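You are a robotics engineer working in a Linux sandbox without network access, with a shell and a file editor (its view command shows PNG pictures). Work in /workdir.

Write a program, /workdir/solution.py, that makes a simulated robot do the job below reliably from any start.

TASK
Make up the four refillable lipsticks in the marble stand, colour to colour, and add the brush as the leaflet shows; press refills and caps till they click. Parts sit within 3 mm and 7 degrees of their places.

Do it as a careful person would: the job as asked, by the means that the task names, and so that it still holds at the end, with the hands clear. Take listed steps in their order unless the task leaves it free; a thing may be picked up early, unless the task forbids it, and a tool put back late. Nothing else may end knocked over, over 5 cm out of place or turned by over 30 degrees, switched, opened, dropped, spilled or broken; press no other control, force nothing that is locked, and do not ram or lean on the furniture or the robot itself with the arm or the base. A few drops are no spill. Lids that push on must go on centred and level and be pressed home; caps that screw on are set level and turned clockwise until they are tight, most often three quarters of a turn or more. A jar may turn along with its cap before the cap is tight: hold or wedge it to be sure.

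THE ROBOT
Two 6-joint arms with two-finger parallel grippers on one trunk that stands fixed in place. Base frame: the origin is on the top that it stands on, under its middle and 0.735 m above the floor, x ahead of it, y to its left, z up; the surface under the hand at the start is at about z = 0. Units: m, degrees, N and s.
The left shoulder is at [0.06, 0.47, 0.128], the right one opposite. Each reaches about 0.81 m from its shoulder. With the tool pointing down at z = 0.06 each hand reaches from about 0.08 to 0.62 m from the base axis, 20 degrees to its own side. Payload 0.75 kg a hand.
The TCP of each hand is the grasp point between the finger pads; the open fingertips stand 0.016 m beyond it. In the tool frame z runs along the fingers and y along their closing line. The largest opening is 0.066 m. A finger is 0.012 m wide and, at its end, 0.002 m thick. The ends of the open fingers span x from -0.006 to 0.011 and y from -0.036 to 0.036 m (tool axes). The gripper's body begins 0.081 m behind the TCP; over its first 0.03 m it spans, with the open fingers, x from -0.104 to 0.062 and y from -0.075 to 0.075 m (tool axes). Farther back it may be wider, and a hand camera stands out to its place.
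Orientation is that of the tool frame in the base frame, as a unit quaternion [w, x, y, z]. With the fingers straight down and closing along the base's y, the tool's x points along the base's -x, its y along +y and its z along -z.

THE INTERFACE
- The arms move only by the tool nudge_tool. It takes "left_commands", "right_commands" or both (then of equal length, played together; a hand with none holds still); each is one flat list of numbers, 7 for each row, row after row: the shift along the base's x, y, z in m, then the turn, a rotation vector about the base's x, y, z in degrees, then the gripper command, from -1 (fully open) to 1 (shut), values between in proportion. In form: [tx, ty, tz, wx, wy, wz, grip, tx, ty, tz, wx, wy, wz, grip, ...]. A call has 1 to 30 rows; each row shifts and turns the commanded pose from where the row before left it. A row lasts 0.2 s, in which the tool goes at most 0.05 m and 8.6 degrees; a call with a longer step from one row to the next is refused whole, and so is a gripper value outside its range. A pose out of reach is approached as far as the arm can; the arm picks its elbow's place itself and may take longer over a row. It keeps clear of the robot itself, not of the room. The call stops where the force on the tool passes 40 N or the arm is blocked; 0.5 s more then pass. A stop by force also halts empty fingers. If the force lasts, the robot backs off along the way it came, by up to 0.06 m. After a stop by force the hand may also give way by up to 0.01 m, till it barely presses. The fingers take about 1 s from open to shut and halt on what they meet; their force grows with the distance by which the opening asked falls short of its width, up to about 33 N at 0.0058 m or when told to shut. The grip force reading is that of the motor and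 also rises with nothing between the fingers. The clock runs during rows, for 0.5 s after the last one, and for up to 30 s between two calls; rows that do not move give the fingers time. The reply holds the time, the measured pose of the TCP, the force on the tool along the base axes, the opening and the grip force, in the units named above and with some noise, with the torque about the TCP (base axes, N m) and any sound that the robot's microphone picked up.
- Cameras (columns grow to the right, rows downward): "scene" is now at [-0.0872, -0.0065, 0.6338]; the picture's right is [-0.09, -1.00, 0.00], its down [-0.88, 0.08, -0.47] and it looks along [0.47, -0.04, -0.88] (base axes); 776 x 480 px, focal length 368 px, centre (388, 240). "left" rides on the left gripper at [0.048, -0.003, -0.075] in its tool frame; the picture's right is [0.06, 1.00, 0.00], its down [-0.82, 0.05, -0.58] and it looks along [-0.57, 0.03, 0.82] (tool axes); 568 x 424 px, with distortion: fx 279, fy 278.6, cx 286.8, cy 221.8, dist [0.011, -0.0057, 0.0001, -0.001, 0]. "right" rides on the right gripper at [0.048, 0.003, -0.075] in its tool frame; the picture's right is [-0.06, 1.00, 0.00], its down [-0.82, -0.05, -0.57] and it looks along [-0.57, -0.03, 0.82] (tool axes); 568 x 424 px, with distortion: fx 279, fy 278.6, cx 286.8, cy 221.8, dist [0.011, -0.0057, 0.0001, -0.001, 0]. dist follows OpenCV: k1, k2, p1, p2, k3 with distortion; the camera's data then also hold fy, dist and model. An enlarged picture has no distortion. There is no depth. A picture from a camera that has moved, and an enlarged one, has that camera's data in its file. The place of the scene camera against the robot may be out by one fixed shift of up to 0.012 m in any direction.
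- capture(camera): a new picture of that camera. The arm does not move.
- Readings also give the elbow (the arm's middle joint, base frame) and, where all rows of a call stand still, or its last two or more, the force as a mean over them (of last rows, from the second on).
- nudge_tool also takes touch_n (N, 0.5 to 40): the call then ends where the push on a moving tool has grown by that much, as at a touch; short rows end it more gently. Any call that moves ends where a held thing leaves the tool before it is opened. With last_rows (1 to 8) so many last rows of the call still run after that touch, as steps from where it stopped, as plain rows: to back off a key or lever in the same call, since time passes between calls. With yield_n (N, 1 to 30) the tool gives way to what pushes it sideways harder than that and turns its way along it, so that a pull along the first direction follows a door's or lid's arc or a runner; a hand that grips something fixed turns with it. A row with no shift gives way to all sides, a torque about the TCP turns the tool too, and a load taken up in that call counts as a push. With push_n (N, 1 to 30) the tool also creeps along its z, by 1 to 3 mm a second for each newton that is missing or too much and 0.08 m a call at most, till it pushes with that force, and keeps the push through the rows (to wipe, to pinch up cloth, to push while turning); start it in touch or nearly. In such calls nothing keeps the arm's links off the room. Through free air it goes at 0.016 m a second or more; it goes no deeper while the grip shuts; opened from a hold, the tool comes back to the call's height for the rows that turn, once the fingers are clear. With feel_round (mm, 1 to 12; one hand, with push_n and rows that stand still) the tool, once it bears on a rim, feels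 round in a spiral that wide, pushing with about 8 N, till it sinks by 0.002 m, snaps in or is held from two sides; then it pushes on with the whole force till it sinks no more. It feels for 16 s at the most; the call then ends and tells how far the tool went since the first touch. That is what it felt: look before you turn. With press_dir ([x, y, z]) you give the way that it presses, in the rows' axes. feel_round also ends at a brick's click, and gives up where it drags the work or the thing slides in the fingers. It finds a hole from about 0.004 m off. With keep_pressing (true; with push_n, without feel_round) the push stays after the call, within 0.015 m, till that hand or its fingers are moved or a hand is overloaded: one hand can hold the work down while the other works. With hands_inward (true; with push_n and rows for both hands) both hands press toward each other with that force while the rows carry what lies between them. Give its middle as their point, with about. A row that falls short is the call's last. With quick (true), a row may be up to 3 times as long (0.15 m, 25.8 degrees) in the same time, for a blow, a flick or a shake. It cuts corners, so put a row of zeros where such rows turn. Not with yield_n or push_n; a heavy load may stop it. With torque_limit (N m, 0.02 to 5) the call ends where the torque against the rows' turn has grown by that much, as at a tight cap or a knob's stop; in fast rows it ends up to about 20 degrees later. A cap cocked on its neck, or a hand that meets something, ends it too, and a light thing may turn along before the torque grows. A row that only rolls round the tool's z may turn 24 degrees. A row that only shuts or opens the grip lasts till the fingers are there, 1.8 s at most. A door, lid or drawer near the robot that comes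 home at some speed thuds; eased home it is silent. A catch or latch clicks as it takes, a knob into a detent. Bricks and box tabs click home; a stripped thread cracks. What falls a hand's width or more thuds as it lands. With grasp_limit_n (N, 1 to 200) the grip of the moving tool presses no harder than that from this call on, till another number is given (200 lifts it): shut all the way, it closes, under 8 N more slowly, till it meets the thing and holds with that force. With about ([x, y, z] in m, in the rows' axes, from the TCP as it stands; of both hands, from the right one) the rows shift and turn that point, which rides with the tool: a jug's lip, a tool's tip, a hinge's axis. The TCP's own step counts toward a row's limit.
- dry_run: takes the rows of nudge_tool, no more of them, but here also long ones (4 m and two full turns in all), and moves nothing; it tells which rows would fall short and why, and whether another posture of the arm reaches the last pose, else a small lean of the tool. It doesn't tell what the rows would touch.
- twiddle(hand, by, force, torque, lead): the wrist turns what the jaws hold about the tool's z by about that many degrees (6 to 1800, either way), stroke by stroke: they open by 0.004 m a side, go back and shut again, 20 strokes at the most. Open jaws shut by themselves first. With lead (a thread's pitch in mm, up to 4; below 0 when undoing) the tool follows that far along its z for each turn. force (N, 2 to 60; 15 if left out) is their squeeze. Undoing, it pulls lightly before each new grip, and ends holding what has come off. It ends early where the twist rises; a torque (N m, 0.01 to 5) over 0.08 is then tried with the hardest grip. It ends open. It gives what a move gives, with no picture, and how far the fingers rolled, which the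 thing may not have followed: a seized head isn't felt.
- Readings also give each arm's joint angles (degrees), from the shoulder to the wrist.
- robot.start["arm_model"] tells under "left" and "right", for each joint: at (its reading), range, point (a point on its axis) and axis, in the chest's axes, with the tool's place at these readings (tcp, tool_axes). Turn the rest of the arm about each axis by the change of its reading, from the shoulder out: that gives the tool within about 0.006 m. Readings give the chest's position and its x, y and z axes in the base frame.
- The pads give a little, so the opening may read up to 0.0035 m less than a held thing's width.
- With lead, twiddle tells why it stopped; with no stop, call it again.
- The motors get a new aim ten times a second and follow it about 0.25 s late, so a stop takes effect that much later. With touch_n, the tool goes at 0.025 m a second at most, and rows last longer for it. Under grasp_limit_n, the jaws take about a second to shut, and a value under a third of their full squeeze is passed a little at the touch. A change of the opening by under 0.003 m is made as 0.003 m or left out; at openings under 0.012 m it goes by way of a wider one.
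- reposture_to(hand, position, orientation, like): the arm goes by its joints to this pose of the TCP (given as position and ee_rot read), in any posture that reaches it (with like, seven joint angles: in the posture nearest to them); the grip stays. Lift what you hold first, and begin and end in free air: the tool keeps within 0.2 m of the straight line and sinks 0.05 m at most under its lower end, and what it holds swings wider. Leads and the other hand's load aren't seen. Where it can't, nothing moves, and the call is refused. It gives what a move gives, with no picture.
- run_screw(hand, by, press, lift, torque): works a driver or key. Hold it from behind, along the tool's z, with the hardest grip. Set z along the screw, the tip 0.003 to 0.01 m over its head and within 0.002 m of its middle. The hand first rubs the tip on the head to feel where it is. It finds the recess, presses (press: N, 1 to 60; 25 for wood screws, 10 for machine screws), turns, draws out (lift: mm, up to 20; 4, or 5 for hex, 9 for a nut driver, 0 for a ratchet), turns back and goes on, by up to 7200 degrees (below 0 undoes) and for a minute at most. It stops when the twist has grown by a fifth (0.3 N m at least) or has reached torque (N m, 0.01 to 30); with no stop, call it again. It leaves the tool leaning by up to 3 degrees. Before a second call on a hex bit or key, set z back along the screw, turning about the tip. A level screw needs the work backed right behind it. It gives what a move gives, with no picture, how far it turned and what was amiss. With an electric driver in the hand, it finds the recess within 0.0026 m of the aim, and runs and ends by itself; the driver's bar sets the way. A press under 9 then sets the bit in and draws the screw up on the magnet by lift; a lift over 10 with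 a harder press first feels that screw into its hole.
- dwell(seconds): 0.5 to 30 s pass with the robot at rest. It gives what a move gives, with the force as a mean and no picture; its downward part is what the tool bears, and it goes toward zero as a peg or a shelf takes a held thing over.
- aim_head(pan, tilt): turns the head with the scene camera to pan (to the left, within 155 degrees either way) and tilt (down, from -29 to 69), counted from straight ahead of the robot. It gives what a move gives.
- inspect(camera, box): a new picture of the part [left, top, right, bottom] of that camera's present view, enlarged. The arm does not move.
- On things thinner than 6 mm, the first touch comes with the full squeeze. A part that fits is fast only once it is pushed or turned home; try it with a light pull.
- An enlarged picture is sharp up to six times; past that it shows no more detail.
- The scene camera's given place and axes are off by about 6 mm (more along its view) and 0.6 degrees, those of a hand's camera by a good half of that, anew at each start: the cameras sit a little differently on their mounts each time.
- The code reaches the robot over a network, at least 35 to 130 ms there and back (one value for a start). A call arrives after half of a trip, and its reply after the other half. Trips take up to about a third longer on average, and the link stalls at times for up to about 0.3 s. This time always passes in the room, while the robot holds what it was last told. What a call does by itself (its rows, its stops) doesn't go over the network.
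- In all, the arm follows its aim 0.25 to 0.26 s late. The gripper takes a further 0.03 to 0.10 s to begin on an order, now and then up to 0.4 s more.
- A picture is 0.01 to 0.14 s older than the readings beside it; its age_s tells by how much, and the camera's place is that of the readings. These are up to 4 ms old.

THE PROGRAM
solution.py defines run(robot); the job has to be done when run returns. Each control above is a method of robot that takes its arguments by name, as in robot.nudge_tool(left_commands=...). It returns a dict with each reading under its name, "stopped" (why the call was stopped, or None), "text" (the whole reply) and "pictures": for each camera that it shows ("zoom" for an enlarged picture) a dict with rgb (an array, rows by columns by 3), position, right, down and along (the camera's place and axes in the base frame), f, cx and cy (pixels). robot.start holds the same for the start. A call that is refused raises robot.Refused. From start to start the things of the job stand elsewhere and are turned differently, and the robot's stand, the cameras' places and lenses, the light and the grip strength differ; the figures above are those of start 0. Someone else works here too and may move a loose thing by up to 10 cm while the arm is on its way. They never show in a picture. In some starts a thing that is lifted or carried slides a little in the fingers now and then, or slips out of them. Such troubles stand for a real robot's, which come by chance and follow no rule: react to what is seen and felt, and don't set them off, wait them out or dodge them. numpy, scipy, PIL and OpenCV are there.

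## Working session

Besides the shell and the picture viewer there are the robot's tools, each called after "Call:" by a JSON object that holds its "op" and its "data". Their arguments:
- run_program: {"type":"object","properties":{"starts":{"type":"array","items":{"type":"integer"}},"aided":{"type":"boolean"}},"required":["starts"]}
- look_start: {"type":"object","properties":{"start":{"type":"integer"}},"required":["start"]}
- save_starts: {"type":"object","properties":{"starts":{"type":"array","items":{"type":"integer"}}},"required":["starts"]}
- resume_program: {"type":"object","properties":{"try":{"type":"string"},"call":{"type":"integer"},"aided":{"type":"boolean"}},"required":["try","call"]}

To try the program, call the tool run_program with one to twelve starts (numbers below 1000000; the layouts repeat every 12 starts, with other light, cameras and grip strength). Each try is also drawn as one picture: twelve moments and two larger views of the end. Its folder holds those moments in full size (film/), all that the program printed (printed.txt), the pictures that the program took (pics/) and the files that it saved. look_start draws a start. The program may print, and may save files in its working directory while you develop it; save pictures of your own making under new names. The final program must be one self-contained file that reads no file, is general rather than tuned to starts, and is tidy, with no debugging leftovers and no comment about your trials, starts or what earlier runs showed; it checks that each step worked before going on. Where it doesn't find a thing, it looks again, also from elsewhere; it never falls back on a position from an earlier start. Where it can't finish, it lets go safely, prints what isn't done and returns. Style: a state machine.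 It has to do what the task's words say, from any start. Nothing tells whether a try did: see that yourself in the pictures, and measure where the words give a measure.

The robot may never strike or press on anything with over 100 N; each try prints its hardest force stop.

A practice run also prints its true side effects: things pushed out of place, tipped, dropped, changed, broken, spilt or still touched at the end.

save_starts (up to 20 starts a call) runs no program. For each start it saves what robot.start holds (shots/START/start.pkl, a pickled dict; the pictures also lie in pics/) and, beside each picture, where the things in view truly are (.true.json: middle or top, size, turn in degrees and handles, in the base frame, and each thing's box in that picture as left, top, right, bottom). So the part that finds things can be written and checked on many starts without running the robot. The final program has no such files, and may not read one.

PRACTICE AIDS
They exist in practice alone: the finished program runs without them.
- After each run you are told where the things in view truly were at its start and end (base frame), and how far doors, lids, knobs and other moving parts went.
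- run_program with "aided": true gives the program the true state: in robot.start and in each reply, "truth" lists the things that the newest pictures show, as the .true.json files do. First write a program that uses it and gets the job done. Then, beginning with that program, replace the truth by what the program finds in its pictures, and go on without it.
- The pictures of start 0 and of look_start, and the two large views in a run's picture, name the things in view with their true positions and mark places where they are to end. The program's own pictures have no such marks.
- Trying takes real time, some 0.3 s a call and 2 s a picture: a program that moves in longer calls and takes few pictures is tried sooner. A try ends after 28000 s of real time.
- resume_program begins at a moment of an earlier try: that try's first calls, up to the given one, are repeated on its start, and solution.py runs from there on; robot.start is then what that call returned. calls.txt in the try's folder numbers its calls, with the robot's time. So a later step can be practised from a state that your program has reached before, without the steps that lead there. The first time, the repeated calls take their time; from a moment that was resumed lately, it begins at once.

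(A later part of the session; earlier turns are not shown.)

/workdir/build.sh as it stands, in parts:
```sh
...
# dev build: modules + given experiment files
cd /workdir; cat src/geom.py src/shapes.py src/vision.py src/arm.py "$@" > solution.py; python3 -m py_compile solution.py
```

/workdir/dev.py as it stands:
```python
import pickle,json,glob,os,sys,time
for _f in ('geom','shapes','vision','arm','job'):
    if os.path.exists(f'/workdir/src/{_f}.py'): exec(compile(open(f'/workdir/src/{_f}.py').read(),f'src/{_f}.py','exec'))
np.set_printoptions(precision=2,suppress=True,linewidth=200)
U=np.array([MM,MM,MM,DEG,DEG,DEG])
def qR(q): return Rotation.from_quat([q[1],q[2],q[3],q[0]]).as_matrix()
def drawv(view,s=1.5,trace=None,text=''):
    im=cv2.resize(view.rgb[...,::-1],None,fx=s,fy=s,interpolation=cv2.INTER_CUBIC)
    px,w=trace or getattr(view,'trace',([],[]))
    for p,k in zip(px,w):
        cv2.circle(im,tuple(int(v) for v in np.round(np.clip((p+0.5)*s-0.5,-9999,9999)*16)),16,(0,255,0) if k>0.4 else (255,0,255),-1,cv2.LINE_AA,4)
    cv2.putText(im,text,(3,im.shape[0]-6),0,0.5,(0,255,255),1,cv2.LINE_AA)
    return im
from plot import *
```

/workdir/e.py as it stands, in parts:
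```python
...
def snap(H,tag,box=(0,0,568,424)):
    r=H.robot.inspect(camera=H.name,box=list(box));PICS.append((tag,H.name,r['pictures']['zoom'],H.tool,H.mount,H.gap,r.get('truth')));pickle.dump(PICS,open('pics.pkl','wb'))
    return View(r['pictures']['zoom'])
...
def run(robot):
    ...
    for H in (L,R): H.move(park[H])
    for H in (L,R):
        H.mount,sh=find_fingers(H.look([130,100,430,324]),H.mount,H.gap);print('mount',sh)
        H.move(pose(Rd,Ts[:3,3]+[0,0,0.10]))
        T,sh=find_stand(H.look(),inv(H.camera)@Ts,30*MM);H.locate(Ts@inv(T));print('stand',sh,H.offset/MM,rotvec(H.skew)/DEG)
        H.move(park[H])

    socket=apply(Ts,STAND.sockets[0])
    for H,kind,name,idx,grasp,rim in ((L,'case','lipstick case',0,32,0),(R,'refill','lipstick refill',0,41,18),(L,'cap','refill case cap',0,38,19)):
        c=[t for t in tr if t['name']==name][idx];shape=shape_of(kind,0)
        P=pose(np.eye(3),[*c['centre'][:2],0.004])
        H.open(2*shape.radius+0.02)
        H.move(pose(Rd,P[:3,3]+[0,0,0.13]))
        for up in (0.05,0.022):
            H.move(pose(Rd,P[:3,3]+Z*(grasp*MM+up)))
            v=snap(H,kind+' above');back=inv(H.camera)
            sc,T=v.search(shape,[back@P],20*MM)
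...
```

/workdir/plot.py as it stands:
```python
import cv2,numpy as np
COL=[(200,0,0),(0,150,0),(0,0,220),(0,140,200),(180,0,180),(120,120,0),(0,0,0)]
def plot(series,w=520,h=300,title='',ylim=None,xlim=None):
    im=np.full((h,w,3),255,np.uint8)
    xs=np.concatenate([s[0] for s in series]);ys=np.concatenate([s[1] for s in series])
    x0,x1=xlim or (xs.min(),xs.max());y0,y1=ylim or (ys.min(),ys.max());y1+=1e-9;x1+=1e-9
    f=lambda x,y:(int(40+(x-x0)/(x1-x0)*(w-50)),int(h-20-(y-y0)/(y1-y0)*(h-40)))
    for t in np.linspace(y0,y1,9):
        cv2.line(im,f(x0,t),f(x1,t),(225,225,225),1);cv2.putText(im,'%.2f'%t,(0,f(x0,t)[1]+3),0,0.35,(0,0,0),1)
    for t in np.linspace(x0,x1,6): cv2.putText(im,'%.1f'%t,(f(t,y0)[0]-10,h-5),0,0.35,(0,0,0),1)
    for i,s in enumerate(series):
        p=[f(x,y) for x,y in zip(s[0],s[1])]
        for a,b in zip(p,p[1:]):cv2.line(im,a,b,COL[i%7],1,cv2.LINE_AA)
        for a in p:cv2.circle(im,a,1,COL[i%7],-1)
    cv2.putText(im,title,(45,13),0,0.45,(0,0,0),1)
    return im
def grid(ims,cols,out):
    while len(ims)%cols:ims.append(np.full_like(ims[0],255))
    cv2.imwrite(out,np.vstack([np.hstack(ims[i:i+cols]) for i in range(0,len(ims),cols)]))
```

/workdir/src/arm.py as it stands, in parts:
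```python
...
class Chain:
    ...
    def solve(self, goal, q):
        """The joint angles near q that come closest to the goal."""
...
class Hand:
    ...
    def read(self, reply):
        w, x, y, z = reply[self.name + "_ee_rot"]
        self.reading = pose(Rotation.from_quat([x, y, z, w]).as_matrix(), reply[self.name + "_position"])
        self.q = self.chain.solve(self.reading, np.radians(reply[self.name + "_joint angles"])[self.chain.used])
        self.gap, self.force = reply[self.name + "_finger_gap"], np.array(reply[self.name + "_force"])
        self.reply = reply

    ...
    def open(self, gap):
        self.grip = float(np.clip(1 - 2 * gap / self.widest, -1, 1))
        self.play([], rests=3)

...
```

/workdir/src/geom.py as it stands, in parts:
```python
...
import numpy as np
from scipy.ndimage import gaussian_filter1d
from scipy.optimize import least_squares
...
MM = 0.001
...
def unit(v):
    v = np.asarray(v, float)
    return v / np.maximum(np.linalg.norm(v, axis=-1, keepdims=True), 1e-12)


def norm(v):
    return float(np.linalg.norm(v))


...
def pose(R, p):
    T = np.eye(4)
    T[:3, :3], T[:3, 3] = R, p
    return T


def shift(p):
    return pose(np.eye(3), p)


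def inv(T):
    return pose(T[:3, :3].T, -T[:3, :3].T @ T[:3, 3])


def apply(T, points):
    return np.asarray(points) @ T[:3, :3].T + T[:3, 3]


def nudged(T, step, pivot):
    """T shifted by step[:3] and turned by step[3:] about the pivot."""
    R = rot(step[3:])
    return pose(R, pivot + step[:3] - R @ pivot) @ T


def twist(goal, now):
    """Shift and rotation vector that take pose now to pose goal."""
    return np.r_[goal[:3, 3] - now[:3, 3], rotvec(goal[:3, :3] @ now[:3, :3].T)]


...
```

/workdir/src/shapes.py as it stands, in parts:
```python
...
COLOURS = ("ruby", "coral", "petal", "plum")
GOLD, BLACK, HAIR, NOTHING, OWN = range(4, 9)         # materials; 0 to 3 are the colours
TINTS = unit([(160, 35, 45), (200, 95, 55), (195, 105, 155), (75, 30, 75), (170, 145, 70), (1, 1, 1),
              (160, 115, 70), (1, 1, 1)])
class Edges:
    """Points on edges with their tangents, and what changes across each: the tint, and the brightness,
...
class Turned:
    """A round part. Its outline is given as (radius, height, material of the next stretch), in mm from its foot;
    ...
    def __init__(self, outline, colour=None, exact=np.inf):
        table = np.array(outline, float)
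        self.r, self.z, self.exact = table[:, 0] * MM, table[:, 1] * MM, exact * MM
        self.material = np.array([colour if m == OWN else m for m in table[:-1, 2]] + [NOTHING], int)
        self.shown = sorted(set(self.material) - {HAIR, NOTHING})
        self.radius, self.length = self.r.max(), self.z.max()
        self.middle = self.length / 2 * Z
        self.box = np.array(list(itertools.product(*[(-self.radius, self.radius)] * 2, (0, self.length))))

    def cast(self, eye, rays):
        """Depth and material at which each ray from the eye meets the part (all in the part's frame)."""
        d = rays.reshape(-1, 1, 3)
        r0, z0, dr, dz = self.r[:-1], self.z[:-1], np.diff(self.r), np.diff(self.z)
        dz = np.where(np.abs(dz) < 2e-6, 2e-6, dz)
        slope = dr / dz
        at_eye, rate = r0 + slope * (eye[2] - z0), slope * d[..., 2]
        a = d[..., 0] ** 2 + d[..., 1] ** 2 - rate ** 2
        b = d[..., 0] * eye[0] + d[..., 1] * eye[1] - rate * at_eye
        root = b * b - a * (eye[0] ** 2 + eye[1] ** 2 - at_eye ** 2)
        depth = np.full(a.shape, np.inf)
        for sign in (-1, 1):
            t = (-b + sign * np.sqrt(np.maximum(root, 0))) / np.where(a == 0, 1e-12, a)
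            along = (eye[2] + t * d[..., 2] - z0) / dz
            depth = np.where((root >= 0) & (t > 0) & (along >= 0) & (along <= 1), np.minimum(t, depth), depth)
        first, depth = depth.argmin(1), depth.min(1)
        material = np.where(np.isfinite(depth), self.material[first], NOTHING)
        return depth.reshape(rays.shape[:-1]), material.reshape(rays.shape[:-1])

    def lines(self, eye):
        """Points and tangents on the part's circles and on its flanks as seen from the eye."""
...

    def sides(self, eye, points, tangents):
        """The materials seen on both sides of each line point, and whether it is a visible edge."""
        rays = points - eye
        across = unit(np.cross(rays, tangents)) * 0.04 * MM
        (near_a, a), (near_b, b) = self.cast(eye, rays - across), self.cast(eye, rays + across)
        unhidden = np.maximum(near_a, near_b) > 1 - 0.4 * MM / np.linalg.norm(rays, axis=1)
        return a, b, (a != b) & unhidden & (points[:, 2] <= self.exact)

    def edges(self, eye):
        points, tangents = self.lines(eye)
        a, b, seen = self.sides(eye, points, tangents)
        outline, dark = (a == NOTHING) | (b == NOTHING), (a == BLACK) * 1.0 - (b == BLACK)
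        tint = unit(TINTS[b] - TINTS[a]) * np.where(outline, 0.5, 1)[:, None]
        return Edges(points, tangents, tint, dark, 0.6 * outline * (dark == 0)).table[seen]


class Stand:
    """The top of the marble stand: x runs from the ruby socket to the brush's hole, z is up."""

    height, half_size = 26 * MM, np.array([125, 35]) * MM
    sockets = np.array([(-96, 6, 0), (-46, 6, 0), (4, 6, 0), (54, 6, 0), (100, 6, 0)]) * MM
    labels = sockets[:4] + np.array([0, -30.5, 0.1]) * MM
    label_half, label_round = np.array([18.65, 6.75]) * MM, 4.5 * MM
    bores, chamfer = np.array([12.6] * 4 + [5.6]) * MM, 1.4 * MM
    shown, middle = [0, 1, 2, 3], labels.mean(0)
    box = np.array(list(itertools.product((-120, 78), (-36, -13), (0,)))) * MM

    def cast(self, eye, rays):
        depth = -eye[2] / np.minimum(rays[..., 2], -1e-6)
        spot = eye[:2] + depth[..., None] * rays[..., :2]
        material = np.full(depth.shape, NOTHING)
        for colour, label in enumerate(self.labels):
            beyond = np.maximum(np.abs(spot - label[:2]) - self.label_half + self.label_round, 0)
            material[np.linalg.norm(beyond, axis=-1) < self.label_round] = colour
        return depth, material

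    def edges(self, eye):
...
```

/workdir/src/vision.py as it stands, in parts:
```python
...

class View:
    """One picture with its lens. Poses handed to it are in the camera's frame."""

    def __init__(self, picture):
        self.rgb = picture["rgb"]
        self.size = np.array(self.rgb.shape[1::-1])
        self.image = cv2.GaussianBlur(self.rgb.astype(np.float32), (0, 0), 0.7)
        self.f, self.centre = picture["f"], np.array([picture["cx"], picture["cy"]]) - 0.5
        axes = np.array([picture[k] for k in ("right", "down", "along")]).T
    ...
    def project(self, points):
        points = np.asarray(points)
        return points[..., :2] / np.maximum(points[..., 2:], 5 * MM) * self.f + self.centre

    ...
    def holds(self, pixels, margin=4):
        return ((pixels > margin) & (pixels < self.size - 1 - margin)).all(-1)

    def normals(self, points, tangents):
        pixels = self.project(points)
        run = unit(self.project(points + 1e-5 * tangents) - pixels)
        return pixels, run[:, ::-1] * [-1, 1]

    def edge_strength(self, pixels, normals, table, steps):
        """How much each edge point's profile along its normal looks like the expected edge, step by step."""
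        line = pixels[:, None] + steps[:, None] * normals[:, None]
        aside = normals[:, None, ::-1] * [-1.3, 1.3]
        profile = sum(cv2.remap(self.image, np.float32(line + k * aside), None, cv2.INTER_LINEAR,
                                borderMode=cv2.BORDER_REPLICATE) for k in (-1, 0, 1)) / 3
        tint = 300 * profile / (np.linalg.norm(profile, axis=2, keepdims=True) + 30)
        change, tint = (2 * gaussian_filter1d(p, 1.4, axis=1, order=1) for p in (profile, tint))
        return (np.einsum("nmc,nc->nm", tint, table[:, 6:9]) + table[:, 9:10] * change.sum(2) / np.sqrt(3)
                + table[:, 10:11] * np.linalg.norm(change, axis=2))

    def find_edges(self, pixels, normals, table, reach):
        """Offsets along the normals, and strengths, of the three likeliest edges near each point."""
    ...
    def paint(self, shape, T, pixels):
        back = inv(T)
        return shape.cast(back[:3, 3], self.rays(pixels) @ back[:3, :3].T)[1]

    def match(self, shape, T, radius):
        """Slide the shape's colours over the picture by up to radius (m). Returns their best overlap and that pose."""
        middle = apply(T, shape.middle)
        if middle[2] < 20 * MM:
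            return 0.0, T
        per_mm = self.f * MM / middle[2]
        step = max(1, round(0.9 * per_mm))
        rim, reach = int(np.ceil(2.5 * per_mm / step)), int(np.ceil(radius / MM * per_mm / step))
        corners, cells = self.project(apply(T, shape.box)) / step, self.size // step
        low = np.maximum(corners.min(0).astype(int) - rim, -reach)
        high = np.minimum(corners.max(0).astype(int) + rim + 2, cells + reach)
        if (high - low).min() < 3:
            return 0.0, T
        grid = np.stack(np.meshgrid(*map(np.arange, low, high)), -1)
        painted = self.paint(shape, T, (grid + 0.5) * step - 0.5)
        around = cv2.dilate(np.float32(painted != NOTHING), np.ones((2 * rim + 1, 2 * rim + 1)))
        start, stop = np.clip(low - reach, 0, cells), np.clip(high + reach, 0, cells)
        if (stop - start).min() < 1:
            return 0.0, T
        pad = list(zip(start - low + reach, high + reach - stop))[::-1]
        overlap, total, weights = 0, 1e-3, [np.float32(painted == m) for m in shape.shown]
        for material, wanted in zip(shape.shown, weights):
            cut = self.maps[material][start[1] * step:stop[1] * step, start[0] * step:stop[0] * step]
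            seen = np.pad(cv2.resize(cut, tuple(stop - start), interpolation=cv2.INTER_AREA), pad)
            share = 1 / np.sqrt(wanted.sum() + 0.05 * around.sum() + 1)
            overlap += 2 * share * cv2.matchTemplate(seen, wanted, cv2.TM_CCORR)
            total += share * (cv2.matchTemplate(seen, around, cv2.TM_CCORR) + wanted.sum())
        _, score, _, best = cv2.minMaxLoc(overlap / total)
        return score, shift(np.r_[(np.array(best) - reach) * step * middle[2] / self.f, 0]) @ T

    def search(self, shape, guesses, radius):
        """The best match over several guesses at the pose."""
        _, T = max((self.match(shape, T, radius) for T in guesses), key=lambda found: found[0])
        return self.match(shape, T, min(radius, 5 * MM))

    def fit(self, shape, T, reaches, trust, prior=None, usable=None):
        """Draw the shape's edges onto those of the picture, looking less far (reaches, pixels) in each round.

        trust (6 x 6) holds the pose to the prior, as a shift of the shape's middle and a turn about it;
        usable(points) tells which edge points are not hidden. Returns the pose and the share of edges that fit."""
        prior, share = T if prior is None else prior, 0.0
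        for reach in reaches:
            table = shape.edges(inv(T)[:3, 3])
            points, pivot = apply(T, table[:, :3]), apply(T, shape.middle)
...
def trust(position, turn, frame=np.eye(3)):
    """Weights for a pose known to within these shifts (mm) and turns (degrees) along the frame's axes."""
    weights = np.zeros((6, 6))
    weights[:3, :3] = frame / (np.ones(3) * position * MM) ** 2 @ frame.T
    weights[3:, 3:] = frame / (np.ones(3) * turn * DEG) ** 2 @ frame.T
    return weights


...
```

View /workdir/v/a.png

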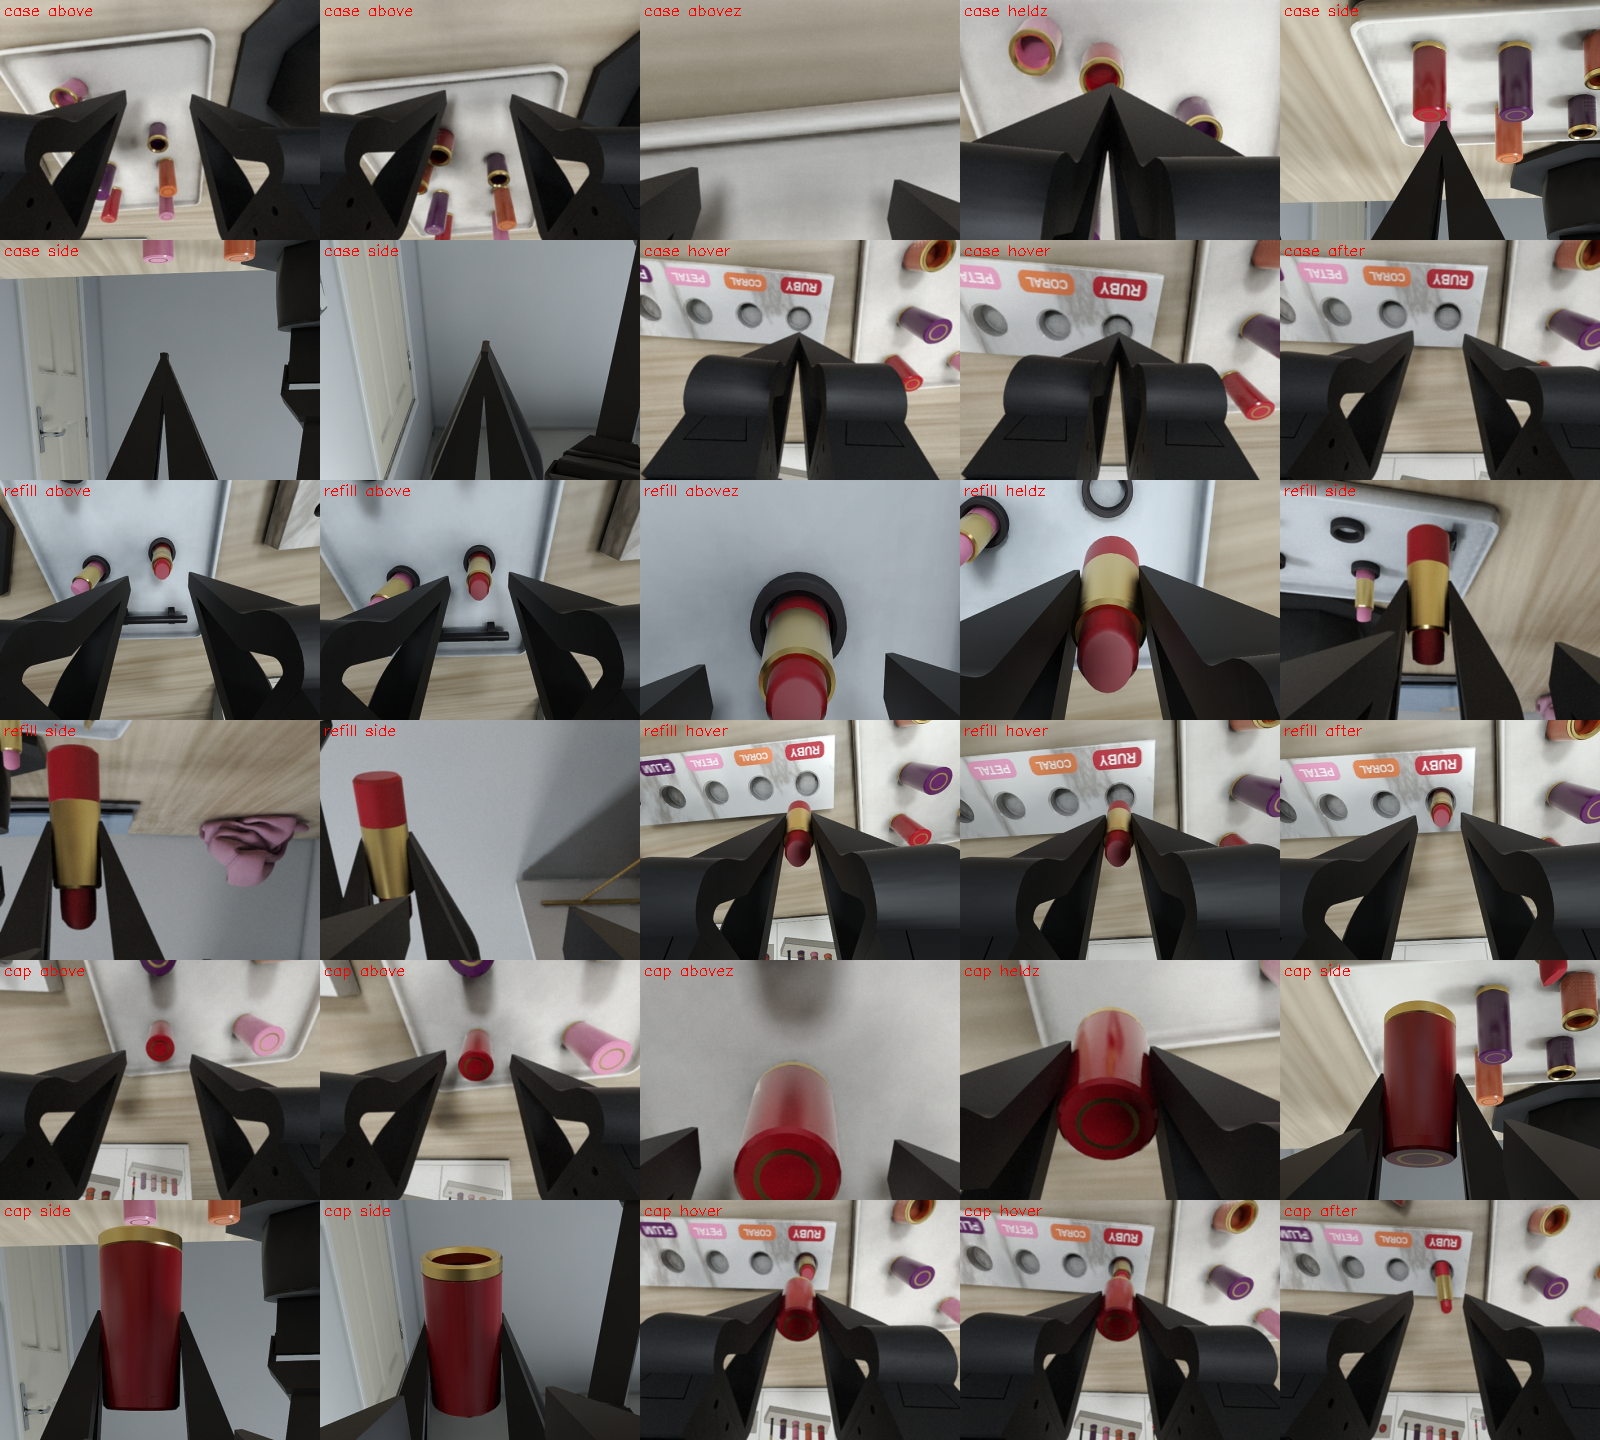

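```bash
cd /workdir && cat > cal3.py <<'E'
from dev import *
def outline(kind,p):
    if kind=='case': return [(0,0,OWN),(12-p[0],0,OWN),(12,p[0],OWN),(12,p[1],GOLD),(12,30-p[2],GOLD),(12-p[2],30,GOLD),(10.6,30,GOLD),(p[3],p[4],OWN),(9.0,28,OWN),(9.0,13,OWN),(0,13,OWN)]
    if kind=='refill': return [(0,0,OWN),(8.5-p[0],0,OWN),(8.5,p[0],OWN),(8.5,p[1],GOLD),(8.5,p[2],GOLD),(p[3],p[4],OWN),(6.4,p[4]+.01,OWN),(6.4,49,OWN),(3,55,OWN),(0,56,OWN)]
    if kind=='cap': return [(0,44,OWN),(9.0,44,OWN),(9.0,2,OWN),(p[5],p[6],GOLD),(10.6,0,GOLD),(12,0,GOLD),(12,p[0],OWN),(12,47-p[1],OWN),(12-p[1],47,OWN),(p[2],47+p[4],GOLD),(p[3],47+p[4],OWN),(0,47,OWN)]
P0={'case':[0.8,26,0.5,9.4,29],'refill':[0.8,14,40,7.4,41],'cap':[3.2,1,7.6,6.25,0.05,9.3,1.2]}
G={'case':32,'refill':41,'cap':38}
def mk(kind,p,c): return Turned(outline(kind,p),c,exact=p[4]+0.001 if kind=='refill' else np.inf)
def fingermask(v,M,gap):
    m=np.zeros(v.size[::-1],np.uint8)
    for k in(1,-1):
        pts=np.array([[8.5,1.6,16],[20,30,-44],[20,60,-44],[-23,60,-44],[-23,6,-44],[-1.5,-0.1,16],[8.5,-0.1,16]])*MM+[0,gap/2,0]
        px=v.project(apply(M,pts*[1,k,1]));cv2.fillConvexPoly(m,cv2.convexHull(np.int32(np.clip(px,-5000,5000))),1)
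    return cv2.dilate(m,np.ones((5,5)))
data={k:[] for k in P0}
for run,c in(('010',1),('011',0)):
    for e in pickle.load(open(f'runs/{run}_start0/pics.pkl','rb')):
        tag,n,p,tool,M,gap,tr=e[:7];kind,what=tag.split()
        if (run,kind)==('011','case'):continue
        v=View(p);shape=mk(kind,P0[kind],c);cam=M@inv(tool)
        if what in('held','heldz'): T=M@pose(np.diag([-1.,1,-1]),[0,0,G[kind]*MM]);rad=5
        elif what=='side': T=e[7];rad=25
        elif what in('above','abovez','around'):
            name={'case':'lipstick case','refill':'lipstick refill','cap':'refill case cap'}[kind]
            st=[t for t in json.load(open('shots/0/pics/000_scene.true.json'))['things'] if t['name']==name][c]
            T=cam@shift([*st['centre'][:2],0.004]);rad=12
        else: continue
        m=fingermask(v,M,gap)
        def usable(pts,v=v,m=m):
            px=np.clip(np.int32(v.project(pts)),0,v.size-1);return m[px[:,1],px[:,0]]==0
        if what!='held' and what!='heldz': T=v.search(shape,[T],rad*MM)[1]
        k=v.f*MM/T[2,3]
        T1,sh=max((v.fit(shape,shift(unit(T[:3,3])*d*MM)@T,(2*k+2,1.2*k+2,4,2.5,2),trust(10,3),usable=usable) for d in(-12,-8,-4,0,4,8,12)),key=lambda f:f[1])
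        data[kind].append([v,T1,c,usable,tag,sh])
ims=[]
for kind,D in data.items():
    p=np.array(P0[kind],float)
    for it,reach in enumerate((8,8,6,6,4,4,3,3,3)):
        A=[];b=[];n=len(p)
        for i,(v,T,c,usable,tag,sh) in enumerate(D):
            shape=mk(kind,p,c);eye=inv(T)[:3,3];pts,tan=shape.lines(eye);seen=shape.sides(eye,pts,tan)[2];table=shape.edges(eye)
            W=apply(T,table[:,:3]);px,nr=v.normals(W,table[:,3:6]@T[:3,:3].T);ok=v.holds(px)&usable(W)
            off,st=v.find_edges(px,nr,table,reach*max(0.6,v.f*MM/T[2,3]/8));j=np.argmax(st/(1+(off/reach)**2),1);off=off[np.arange(len(j)),j];st=st[np.arange(len(j)),j]
            w=ok*np.sqrt(st/(st+8))/np.sqrt(1+(off/(0.3*reach))**2)
            pull=np.c_[nr,-(nr*(px-v.centre)).sum(1)/v.f]*v.f/W[:,2:];piv=apply(T,shape.middle)
            J=np.zeros((len(W),n+6*len(D)));J[:,n+6*i:n+6*i+6]=np.c_[pull,np.cross(W-piv,pull)]*U
            for k in range(n):
                q=p.copy();q[k]+=1e-3;p2=mk(kind,q,c).lines(eye)[0]
                if len(p2)==len(pts):J[:,k]=(((p2-pts)[seen]@T[:3,:3].T)*pull).sum(1)/1e-3
            A.append(J*w[:,None]);b.append(off*w);v.trace=px[ok],(w*(np.abs(off)<1.2))[ok]
        A=np.vstack(A);b=np.concatenate(b);H=A.T@A+np.diag([3.]*n+[0.1]*(6*len(D)));x=np.linalg.solve(H,A.T@b);p+=x[:n]
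        for i,d in enumerate(D): d[1]=nudged(d[1],x[n+6*i:n+6*i+6]*U,apply(d[1],shape.middle))
    print(kind,p,'sd',np.sqrt(np.diag(np.linalg.inv(H))[:n]),'rms',b.std(),[(d[4],round(d[5],2)) for d in D])
    for d in D:
        v=d[0];c=v.project(apply(d[1],shape.middle));k=v.f*MM/apply(d[1],shape.middle)[2];s=6.5/k
        im=drawv(v,s);x,y=np.int32(c*s);im=np.pad(im,((220,220),(220,220),(0,0)))[y+20:y+420,x+90:x+350];ims.append(im)
grid(ims,7,'v/a.png')
E
python3 cal3.py
```

```text
case [ 0.42 25.83 -0.05  9.53 28.16] sd [0.39 0.32 0.09 0.07 0.16] rms 0.2868667585467301 [('case above', 0.82), ('case above', 0.87), ('case around', 0.74), ('case held', 0.93), ('case heldz', 0.62)]
refill [ 1.23 15.43 40.95  7.49 42.39] sd [0.11 0.09 0.16 0.04 0.14] rms 0.2883348128364405 [('refill above', 0.92), ('refill above', 0.9), ('refill around', 0.87), ('refill held', 0.94), ('refill heldz', 0.91), ('refill above', 0.93), ('refill above', 0.88), ('refill abovez', 0.81), ('refill heldz', 0.89), ('refill side', 0.72), ('refill side', 0.75), ('refill side', 0.59)]
cap [3.86 0.99 7.53 6.24 0.24 8.55 1.21] sd [0.04 0.08 0.03 0.02 0.06 0.11 0.07] rms 0.3106238014777714 [('cap above', 0.43), ('cap above', 0.39), ('cap around', 0.79), ('cap held', 0.61), ('cap heldz', 0.6), ('cap above', 0.82), ('cap above', 0.85), ('cap abovez', 0.83), ('cap heldz', 0.9), ('cap side', 0.91), ('cap side', 0.76), ('cap side', 0.84)]
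```

View /workdir/v/a.png

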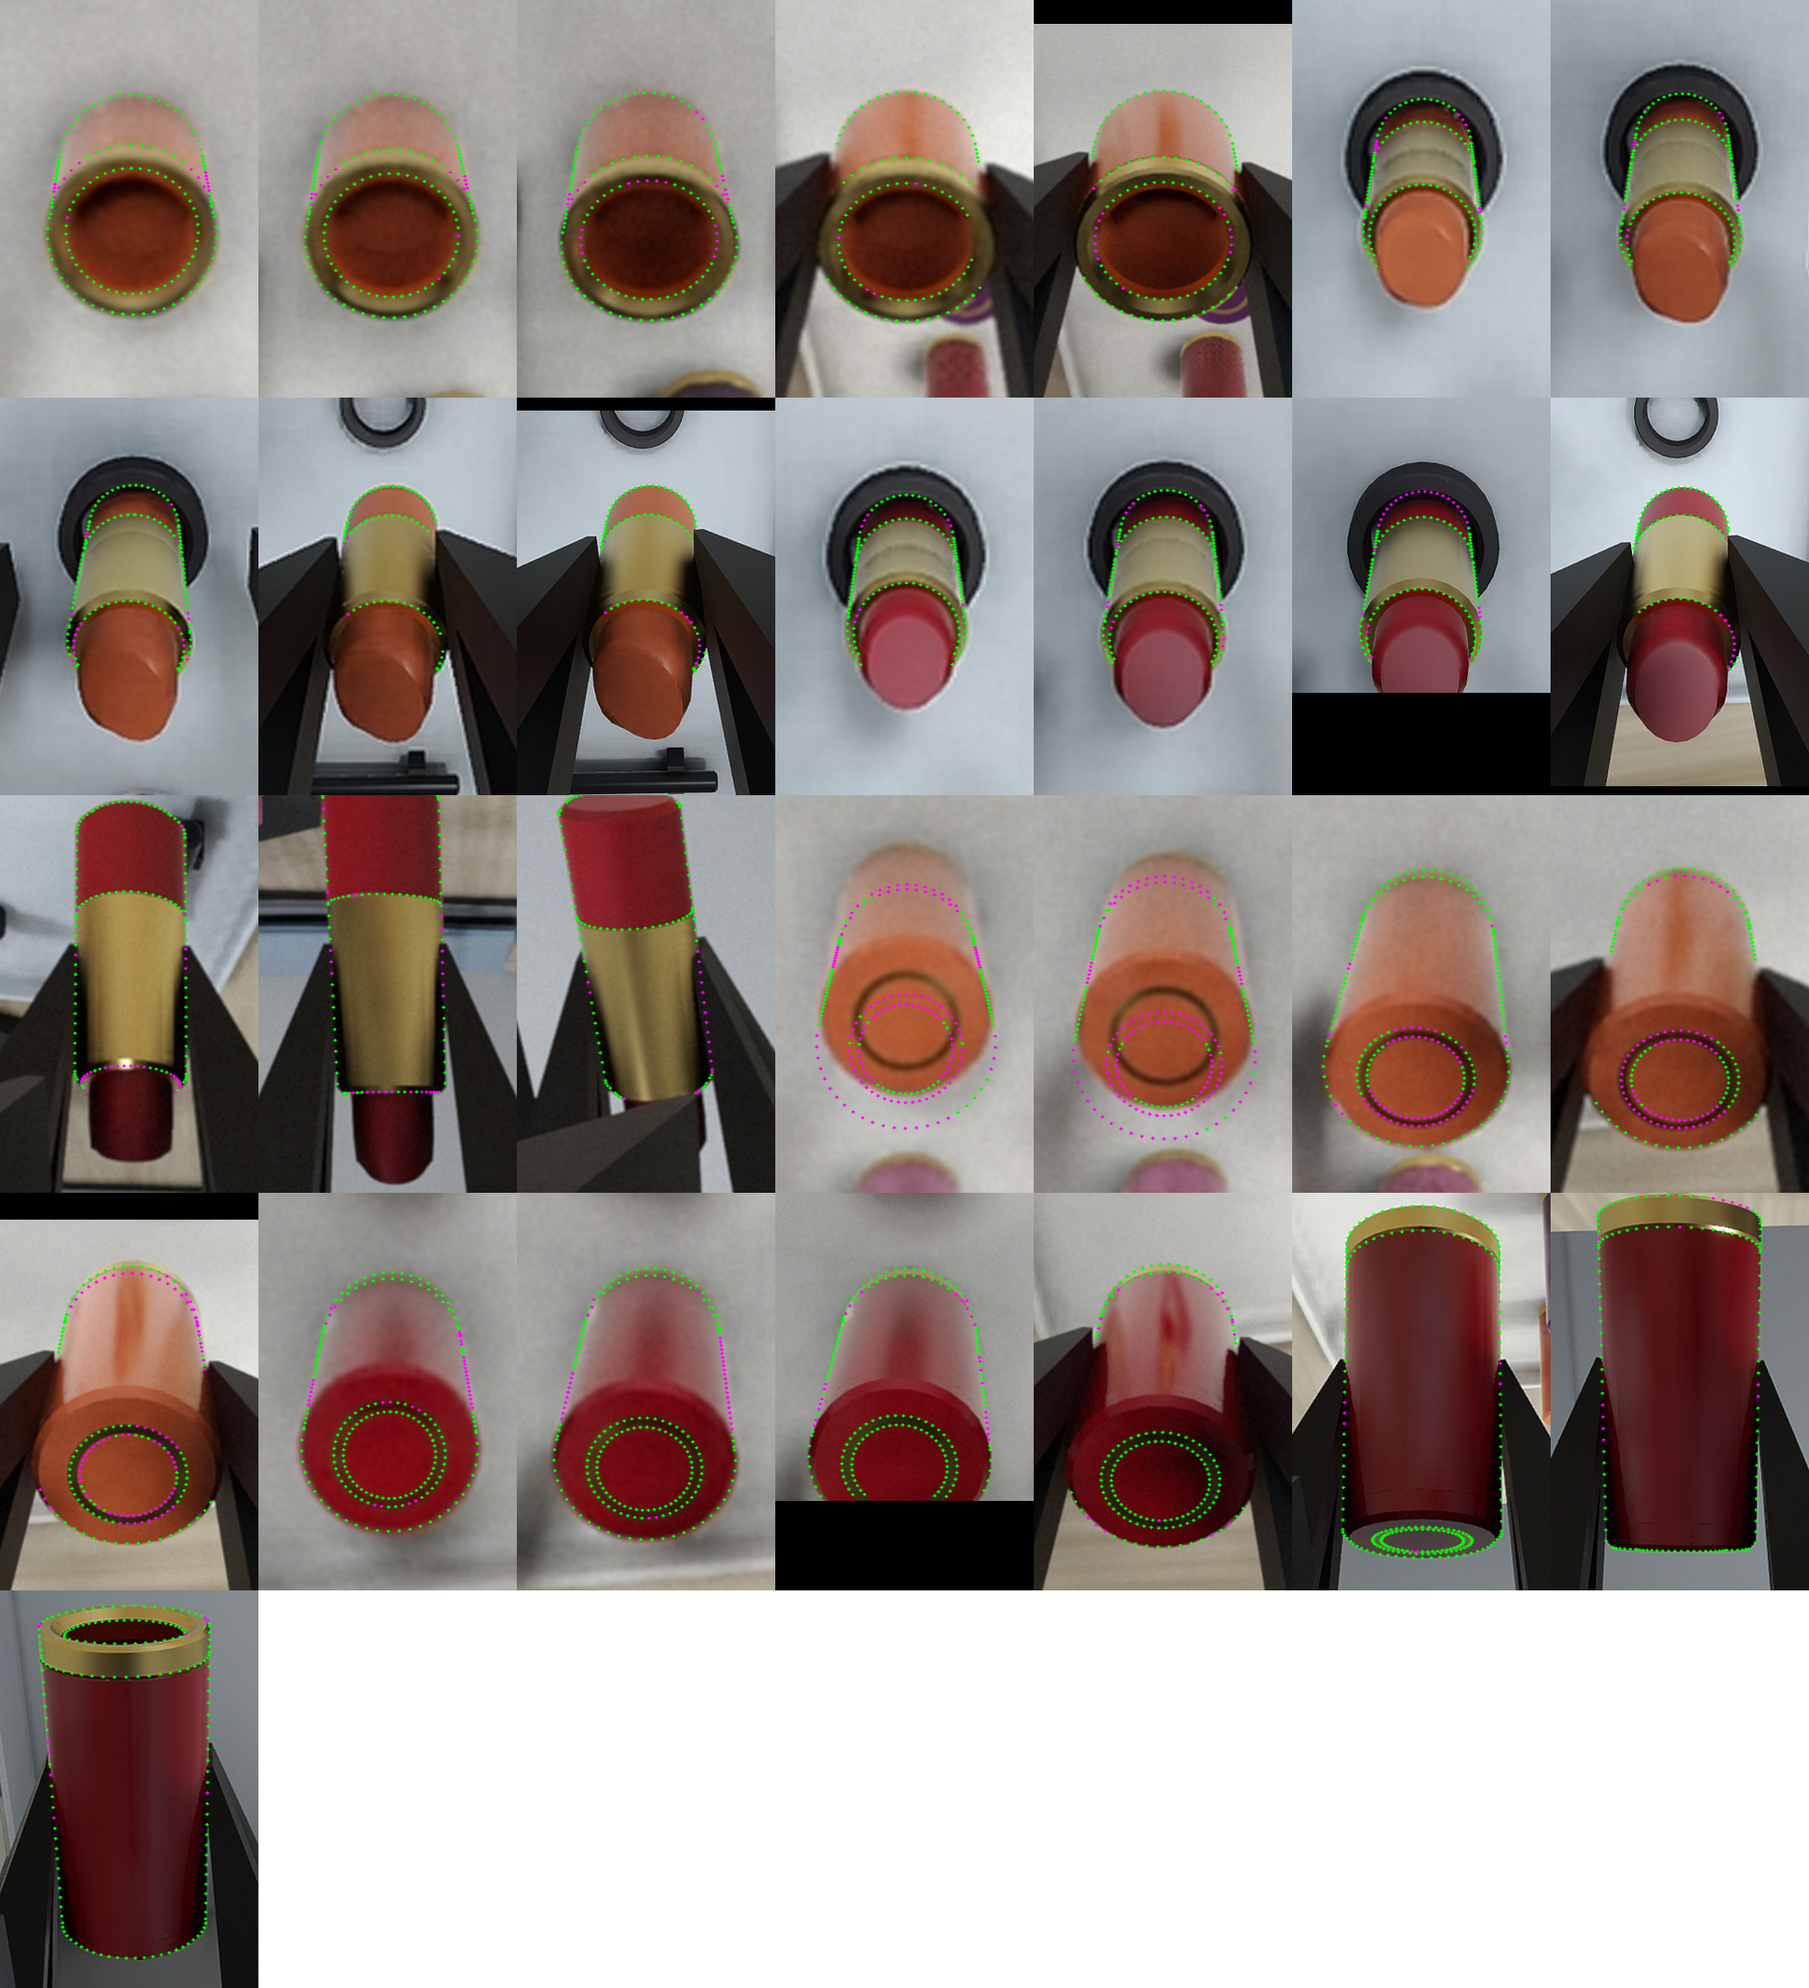

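```bash
cd /workdir && python3 - <<'E'
s=open('src/shapes.py').read()
s=s.replace("GOLD, BLACK, HAIR, NOTHING, OWN = range(4, 9)         # materials; 0 to 3 are the colours",
"GOLD, BLACK, HAIR, NOTHING, OWN, SHEEN = range(4, 10)         # materials; 0 to 3 are the colours")
s=s.replace('''        """Depth and material at which each ray from the eye meets the part (all in the part's frame)."""''',
'''        """Where each ray from the eye meets the part (all in the part's frame): the depth, the outline's stretch
        (-1 for none) and how squarely the ray falls on it."""''')
s=s.replace('''        first, depth = depth.argmin(1), depth.min(1)
        material = np.where(np.isfinite(depth), self.material[first], NOTHING)
        return depth.reshape(rays.shape[:-1]), material.reshape(rays.shape[:-1])
''','''        first, depth, d = depth.argmin(1), depth.min(1), d[:, 0]
        out = unit(eye[:2] + np.minimum(depth, 1e3)[:, None] * d[:, :2])
        square = np.abs((unit(np.c_[out * dz[first, None], -dr[first]]) * unit(d)).sum(1))
        return [v.reshape(rays.shape[:-1]) for v in (depth, np.where(np.isfinite(depth), first, -1), square)]

    def paint(self, eye, rays):
        """The material that each ray sees. Lacquer seen at a glancing angle shows a sheen instead of its colour."""
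        _, stretch, square = self.cast(eye, rays)
        return np.where(self.lacquered[stretch] & (square < 0.5), SHEEN, self.material[stretch])
''')
s=s.replace('''        self.radius, self.length = self.r.max(), self.z.max()
''','''        self.radius, self.length = self.r.max(), self.z.max()
        self.inward = np.r_[np.diff(self.z) < 0, False]
        self.lacquered = (self.material < GOLD) & (self.r > 10 * MM)
''')
a=s.index("    def sides(self");b=s.index("class Stand")
s=s[:a]+'''    def edges(self, eye):
        points, tangents = self.lines(eye)
        rays = points - eye
        across = unit(np.cross(rays, tangents)) * 0.04 * MM
        depth, stretch, square = self.cast(eye, np.array([rays - across, rays + across]))
        (a, b), sheen = self.material[stretch], self.lacquered[stretch] & (square < 0.5)
        crease = (a == b) & (np.abs(square[0] - square[1]) > 0.25) * (sheen[0] * 1.0 - sheen[1] != 0)
        mirrored = (self.inward[stretch] & (self.material[stretch] == GOLD) & (square < 0.4)).any(0)
        unhidden = depth.max(0) > 1 - 0.4 * MM / np.linalg.norm(rays, axis=1)
        a, b = np.where(crease & sheen, NOTHING, [a, b])
        outline, dark = (a == NOTHING) | (b == NOTHING), (a == BLACK) * 1.0 - (b == BLACK)
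        tint = unit(TINTS[b] - TINTS[a]) * np.where(outline, 0.5, 0.8)[:, None]
        table = Edges(points, tangents, tint, dark, np.where(outline, 0.6, 0.3) * (dark == 0)).table
        self.seen = (a != b) & unhidden & ~mirrored & (points[:, 2] <= self.exact)  #DEV
        return table[(a != b) & unhidden & ~mirrored & (points[:, 2] <= self.exact)]


'''+s[b:]
s=s.replace("crease = (a == b) & (np.abs(square[0] - square[1]) > 0.25) * (sheen[0] * 1.0 - sheen[1] != 0)","crease = (a == b) & (np.abs(square[0] - square[1]) > 0.25) & (sheen[0] != sheen[1])")
s=s.replace('''    def cast(self, eye, rays):
        depth = -eye[2] / np.minimum(rays[..., 2], -1e-6)''','''    def paint(self, eye, rays):
        depth = -eye[2] / np.minimum(rays[..., 2], -1e-6)''').replace("        return depth, material\n","        return material\n")
open('src/shapes.py','w').write(s)
s=open('src/vision.py').read()
s=s.replace("return shape.cast(back[:3, 3], self.rays(pixels) @ back[:3, :3].T)[1]","return shape.paint(back[:3, 3], self.rays(pixels) @ back[:3, :3].T)")
s=s.replace("np.ones((2 * rim + 1, 2 * rim + 1)))\n","np.ones((2 * rim + 1, 2 * rim + 1))) * (painted != SHEEN)\n")
s=s.replace('''        tint = 300 * profile / (np.linalg.norm(profile, axis=2, keepdims=True) + 30)
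        change, tint = (2 * gaussian_filter1d(p, 1.4, axis=1, order=1) for p in (profile, tint))
        return (np.einsum("nmc,nc->nm", tint, table[:, 6:9]) + table[:, 9:10] * change.sum(2) / np.sqrt(3)
                + table[:, 10:11] * np.linalg.norm(change, axis=2))
''','''        return likeness(table, *(2 * gaussian_filter1d(p, 1.4, axis=1, order=1) for p in (profile, tint_of(profile))))
''')
s=s.replace('''class View:''','''def tint_of(rgb):
    return 300 * rgb / (np.linalg.norm(rgb, axis=-1, keepdims=True) + 30)


def likeness(table, change, tint):
    """How much changes of colour and of tint (point, place, channel) look like each point's expected edge."""
    return (np.einsum("nmc,nc->nm", tint, table[:, 6:9]) + table[:, 9:10] * change.sum(2) / np.sqrt(3)
            + table[:, 10:11] * np.linalg.norm(change, axis=2))


class View:''')
s=s.replace('''    def fit(self, shape''','''    def snap(self, shape, T, across, along, usable=None):
        """Try all shifts up to these distances across and along the line of sight; the three that fit the edges best."""
        table, middle = shape.edges(inv(T)[:3, 3]), apply(T, shape.middle)
        table = table[slice(None) if usable is None else usable(apply(T, table[:, :3]))]
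        points = apply(T, table[:, :3])
        if len(points) < 20 or middle[2] < 20 * MM:
            return [T]
        normals = self.normals(points, table[:, 3:6] @ T[:3, :3].T)[1][:, None]
        cell = max(0.6 * MM, 1.2 * middle[2] / self.f)
        blur = 0.6 * cell * self.f / middle[2]
        grid = np.array(np.meshgrid(*(np.arange(-round(r / d), round(r / d) + 1) * d for r, d in
                                      ((across, cell), (across, cell), (along, 4 * cell))), indexing="ij"))
        shifts = grid.reshape(3, -1).T @ np.array([X, Y, unit(middle)])
        pixels, image = self.project(points[:, None] + shifts), cv2.GaussianBlur(self.image, (0, 0), blur)
        a, b = ([cv2.remap(layer, np.float32(pixels + k * blur * normals), None, cv2.INTER_LINEAR,
                           borderMode=cv2.BORDER_REPLICATE) for layer in (image, tint_of(image))] for k in (-1, 1))
        strength = likeness(table, b[0] - a[0], b[1] - a[1])
        score = (strength / (np.abs(strength) + 25)).sum(0).reshape(grid.shape[1:])
        peaks = (score * (score == maximum_filter(score, 3))).ravel()
        return [shift(shifts[k]) @ T for k in np.argsort(-peaks)[:3]]

    def locate(self, shape, T, across, along, trust, prior=None, usable=None):
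        """The shape's exact pose near T, and the share of its edges that are seen there."""
        scale, prior = self.f * MM / max(apply(T, shape.middle)[2], 30 * MM), T if prior is None else prior
        reaches = np.array([1.2, 0.8, 0.5, 0.25]) * scale + 2
        return max((self.fit(shape, start, reaches, trust, prior, usable)
                    for start in self.snap(shape, T, across, along, usable)), key=lambda found: found[1])

    def fit(self, shape''')
open('src/vision.py','w').write(s)
s=open('src/geom.py').read().replace("import gaussian_filter1d","import gaussian_filter1d, maximum_filter");open('src/geom.py','w').write(s)
s=open('cal3.py').read()
s=s.replace("pts,tan=shape.lines(eye);seen=shape.sides(eye,pts,tan)[2];table=shape.edges(eye)","pts,tan=shape.lines(eye);table=shape.edges(eye);seen=shape.seen")
s=s.replace("T1,sh=max((v.fit(shape,shift(unit(T[:3,3])*d*MM)@T,(2*k+2,1.2*k+2,4,2.5,2),trust(10,3),usable=usable) for d in(-12,-8,-4,0,4,8,12)),key=lambda f:f[1])","t0=time.time();T1,sh=v.locate(shape,T,4*MM,12*MM,trust(10,3),usable=usable);print(tag,'%.2f %.2fs'%(sh,time.time()-t0),twist(T1,T)/U)")
s=s.replace("(12,p[0],OWN),(12,p[1],GOLD),(12,30-p[2],GOLD),(12-p[2],30,GOLD)","(12,p[0],OWN),(12,p[1],GOLD),(p[5],p[1]+.3,GOLD),(p[5],30-p[2],GOLD),(p[5]-p[2],30,GOLD)").replace("[0.8,26,0.5,9.4,29]","[0.8,26,0.4,9.2,28.5,12.15]")
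s=s.replace("(12,0,GOLD),(12,p[0],OWN)","(p[7]-.4,0,GOLD),(p[7],.4,GOLD),(p[7],p[0]-.3,GOLD),(12,p[0],OWN)").replace("[3.2,1,7.6,6.25,0.05,9.3,1.2]","[3.9,1,7.55,6.25,0.2,9.0,1.2,12.15]").replace("[0.8,14,40,7.4,41]","[1.2,15.4,41,7.5,42.3]")
open('cal3.py','w').write(s)
E
python3 cal3.py | cut -c1-150 && python3 -c "
import cv2;a=cv2.imread('/workdir/v/a.png');cv2.imwrite('/workdir/v/a.png',cv2.resize(a[:1600],None,fx=.75,fy=.75,interpolation=cv2.INTER_AREA))"
```

```text
case above 0.86 0.09s [-0.96 -1.55  5.59  2.06 -1.07 -0.76]
case above 0.87 0.10s [-0.62 -0.72  2.54  1.05 -1.13 -0.79]
case around 0.85 0.10s [-0.52 -0.08  1.44  1.02 -1.13 -0.78]
case held 0.93 0.08s [-0.18 -1.11 -0.57  1.18 -0.83 -0.58]
case heldz 0.90 0.11s [-0.11 -1.15 -0.92  1.25 -0.51 -0.36]
refill above 0.88 0.10s [-0.3  -0.6  -0.25  0.37 -0.25 -0.18]
refill above 0.89 0.09s [ 0.09 -0.43  0.48  0.08  0.03  0.02]
refill around 0.85 0.10s [ 0.15 -0.39  0.58 -0.24  0.01  0.01]
refill held 0.97 0.07s [ 0.18  1.63 -1.95 -0.84  0.15  0.11]
refill heldz 0.92 0.08s [ 0.2   1.62 -2.18 -0.76  0.54  0.38]
cap above 0.92 0.15s [ 1.02 -1.2  -0.15  1.49  0.89  0.63]
cap above 0.92 0.17s [ 0.85 -1.15 -0.69  1.73  0.8   0.56]
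cap around 0.91 0.15s [ 1.23 -1.13 -1.33  1.84  0.69  0.48]
cap held 0.88 0.12s [ 0.36 -4.38  2.61  1.29  0.33  0.23]
cap heldz 0.65 0.13s [ 0.37 -4.42  2.03  1.36  0.37  0.26]
refill above 0.91 0.10s [ 0.1  -1.53  1.06  0.59  0.03  0.02]
refill above 0.87 0.09s [-0.03 -1.24  1.82  0.28  0.16  0.12]
refill abovez 0.83 0.10s [-0.21 -0.58  0.02 -0.35  0.1   0.07]
refill heldz 0.89 0.08s [-0.13  1.1  -3.47 -1.04  0.05  0.04]
refill side 0.85 0.11s [-2.01 -4.56 16.34 -2.38 -0.23 -1.96]
refill side 0.83 0.09s [-2.04 -6.19 13.27 -2.04  0.85 -2.6 ]
refill side 0.84 0.09s [-6.42 -5.42 15.51 -3.85  2.38 -3.11]
cap above 0.88 0.14s [-0.08 -1.15  0.52  1.21  0.44  0.31]
cap above 0.81 0.17s [-0.22 -0.95 -0.05  1.05 -0.05 -0.04]
cap abovez 0.87 0.16s [ 0.39 -0.59 -1.82  0.92  0.55  0.39]
cap heldz 0.82 0.13s [ 0.34  0.54 -1.28  0.92  0.46  0.33]
cap side 0.96 0.16s [ 0.89  2.74 -6.37  0.19  0.25  1.86]
cap side 0.88 0.11s [ 1.47  4.55 -7.54  0.33 -0.77  2.62]
cap side 0.89 0.12s [ 0.6   2.45 -4.92 -0.23 -1.64  2.16]
case [-0.04 27.6   0.02  9.38 28.56 12.1 ] sd [0.07 0.3  0.08 0.06 0.16 0.05] rms 0.27615179902652004 [('case above', 0.86), ('case above', 0.87), ('c
refill [ 1.2  15.4  40.42  7.61 42.46] sd [0.11 0.09 0.17 0.04 0.14] rms 0.29868109015294486 [('refill above', 0.88), ('refill above', 0.89), ('refill
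cap [ 3.89  0.87  7.54  6.24  0.26  8.53  1.28 11.96] sd [0.04 0.04 0.02 0.02 0.04 0.34 0.12 0.03] rms 0.3241760690262611 [('cap above', 0.92), ('cap 
```

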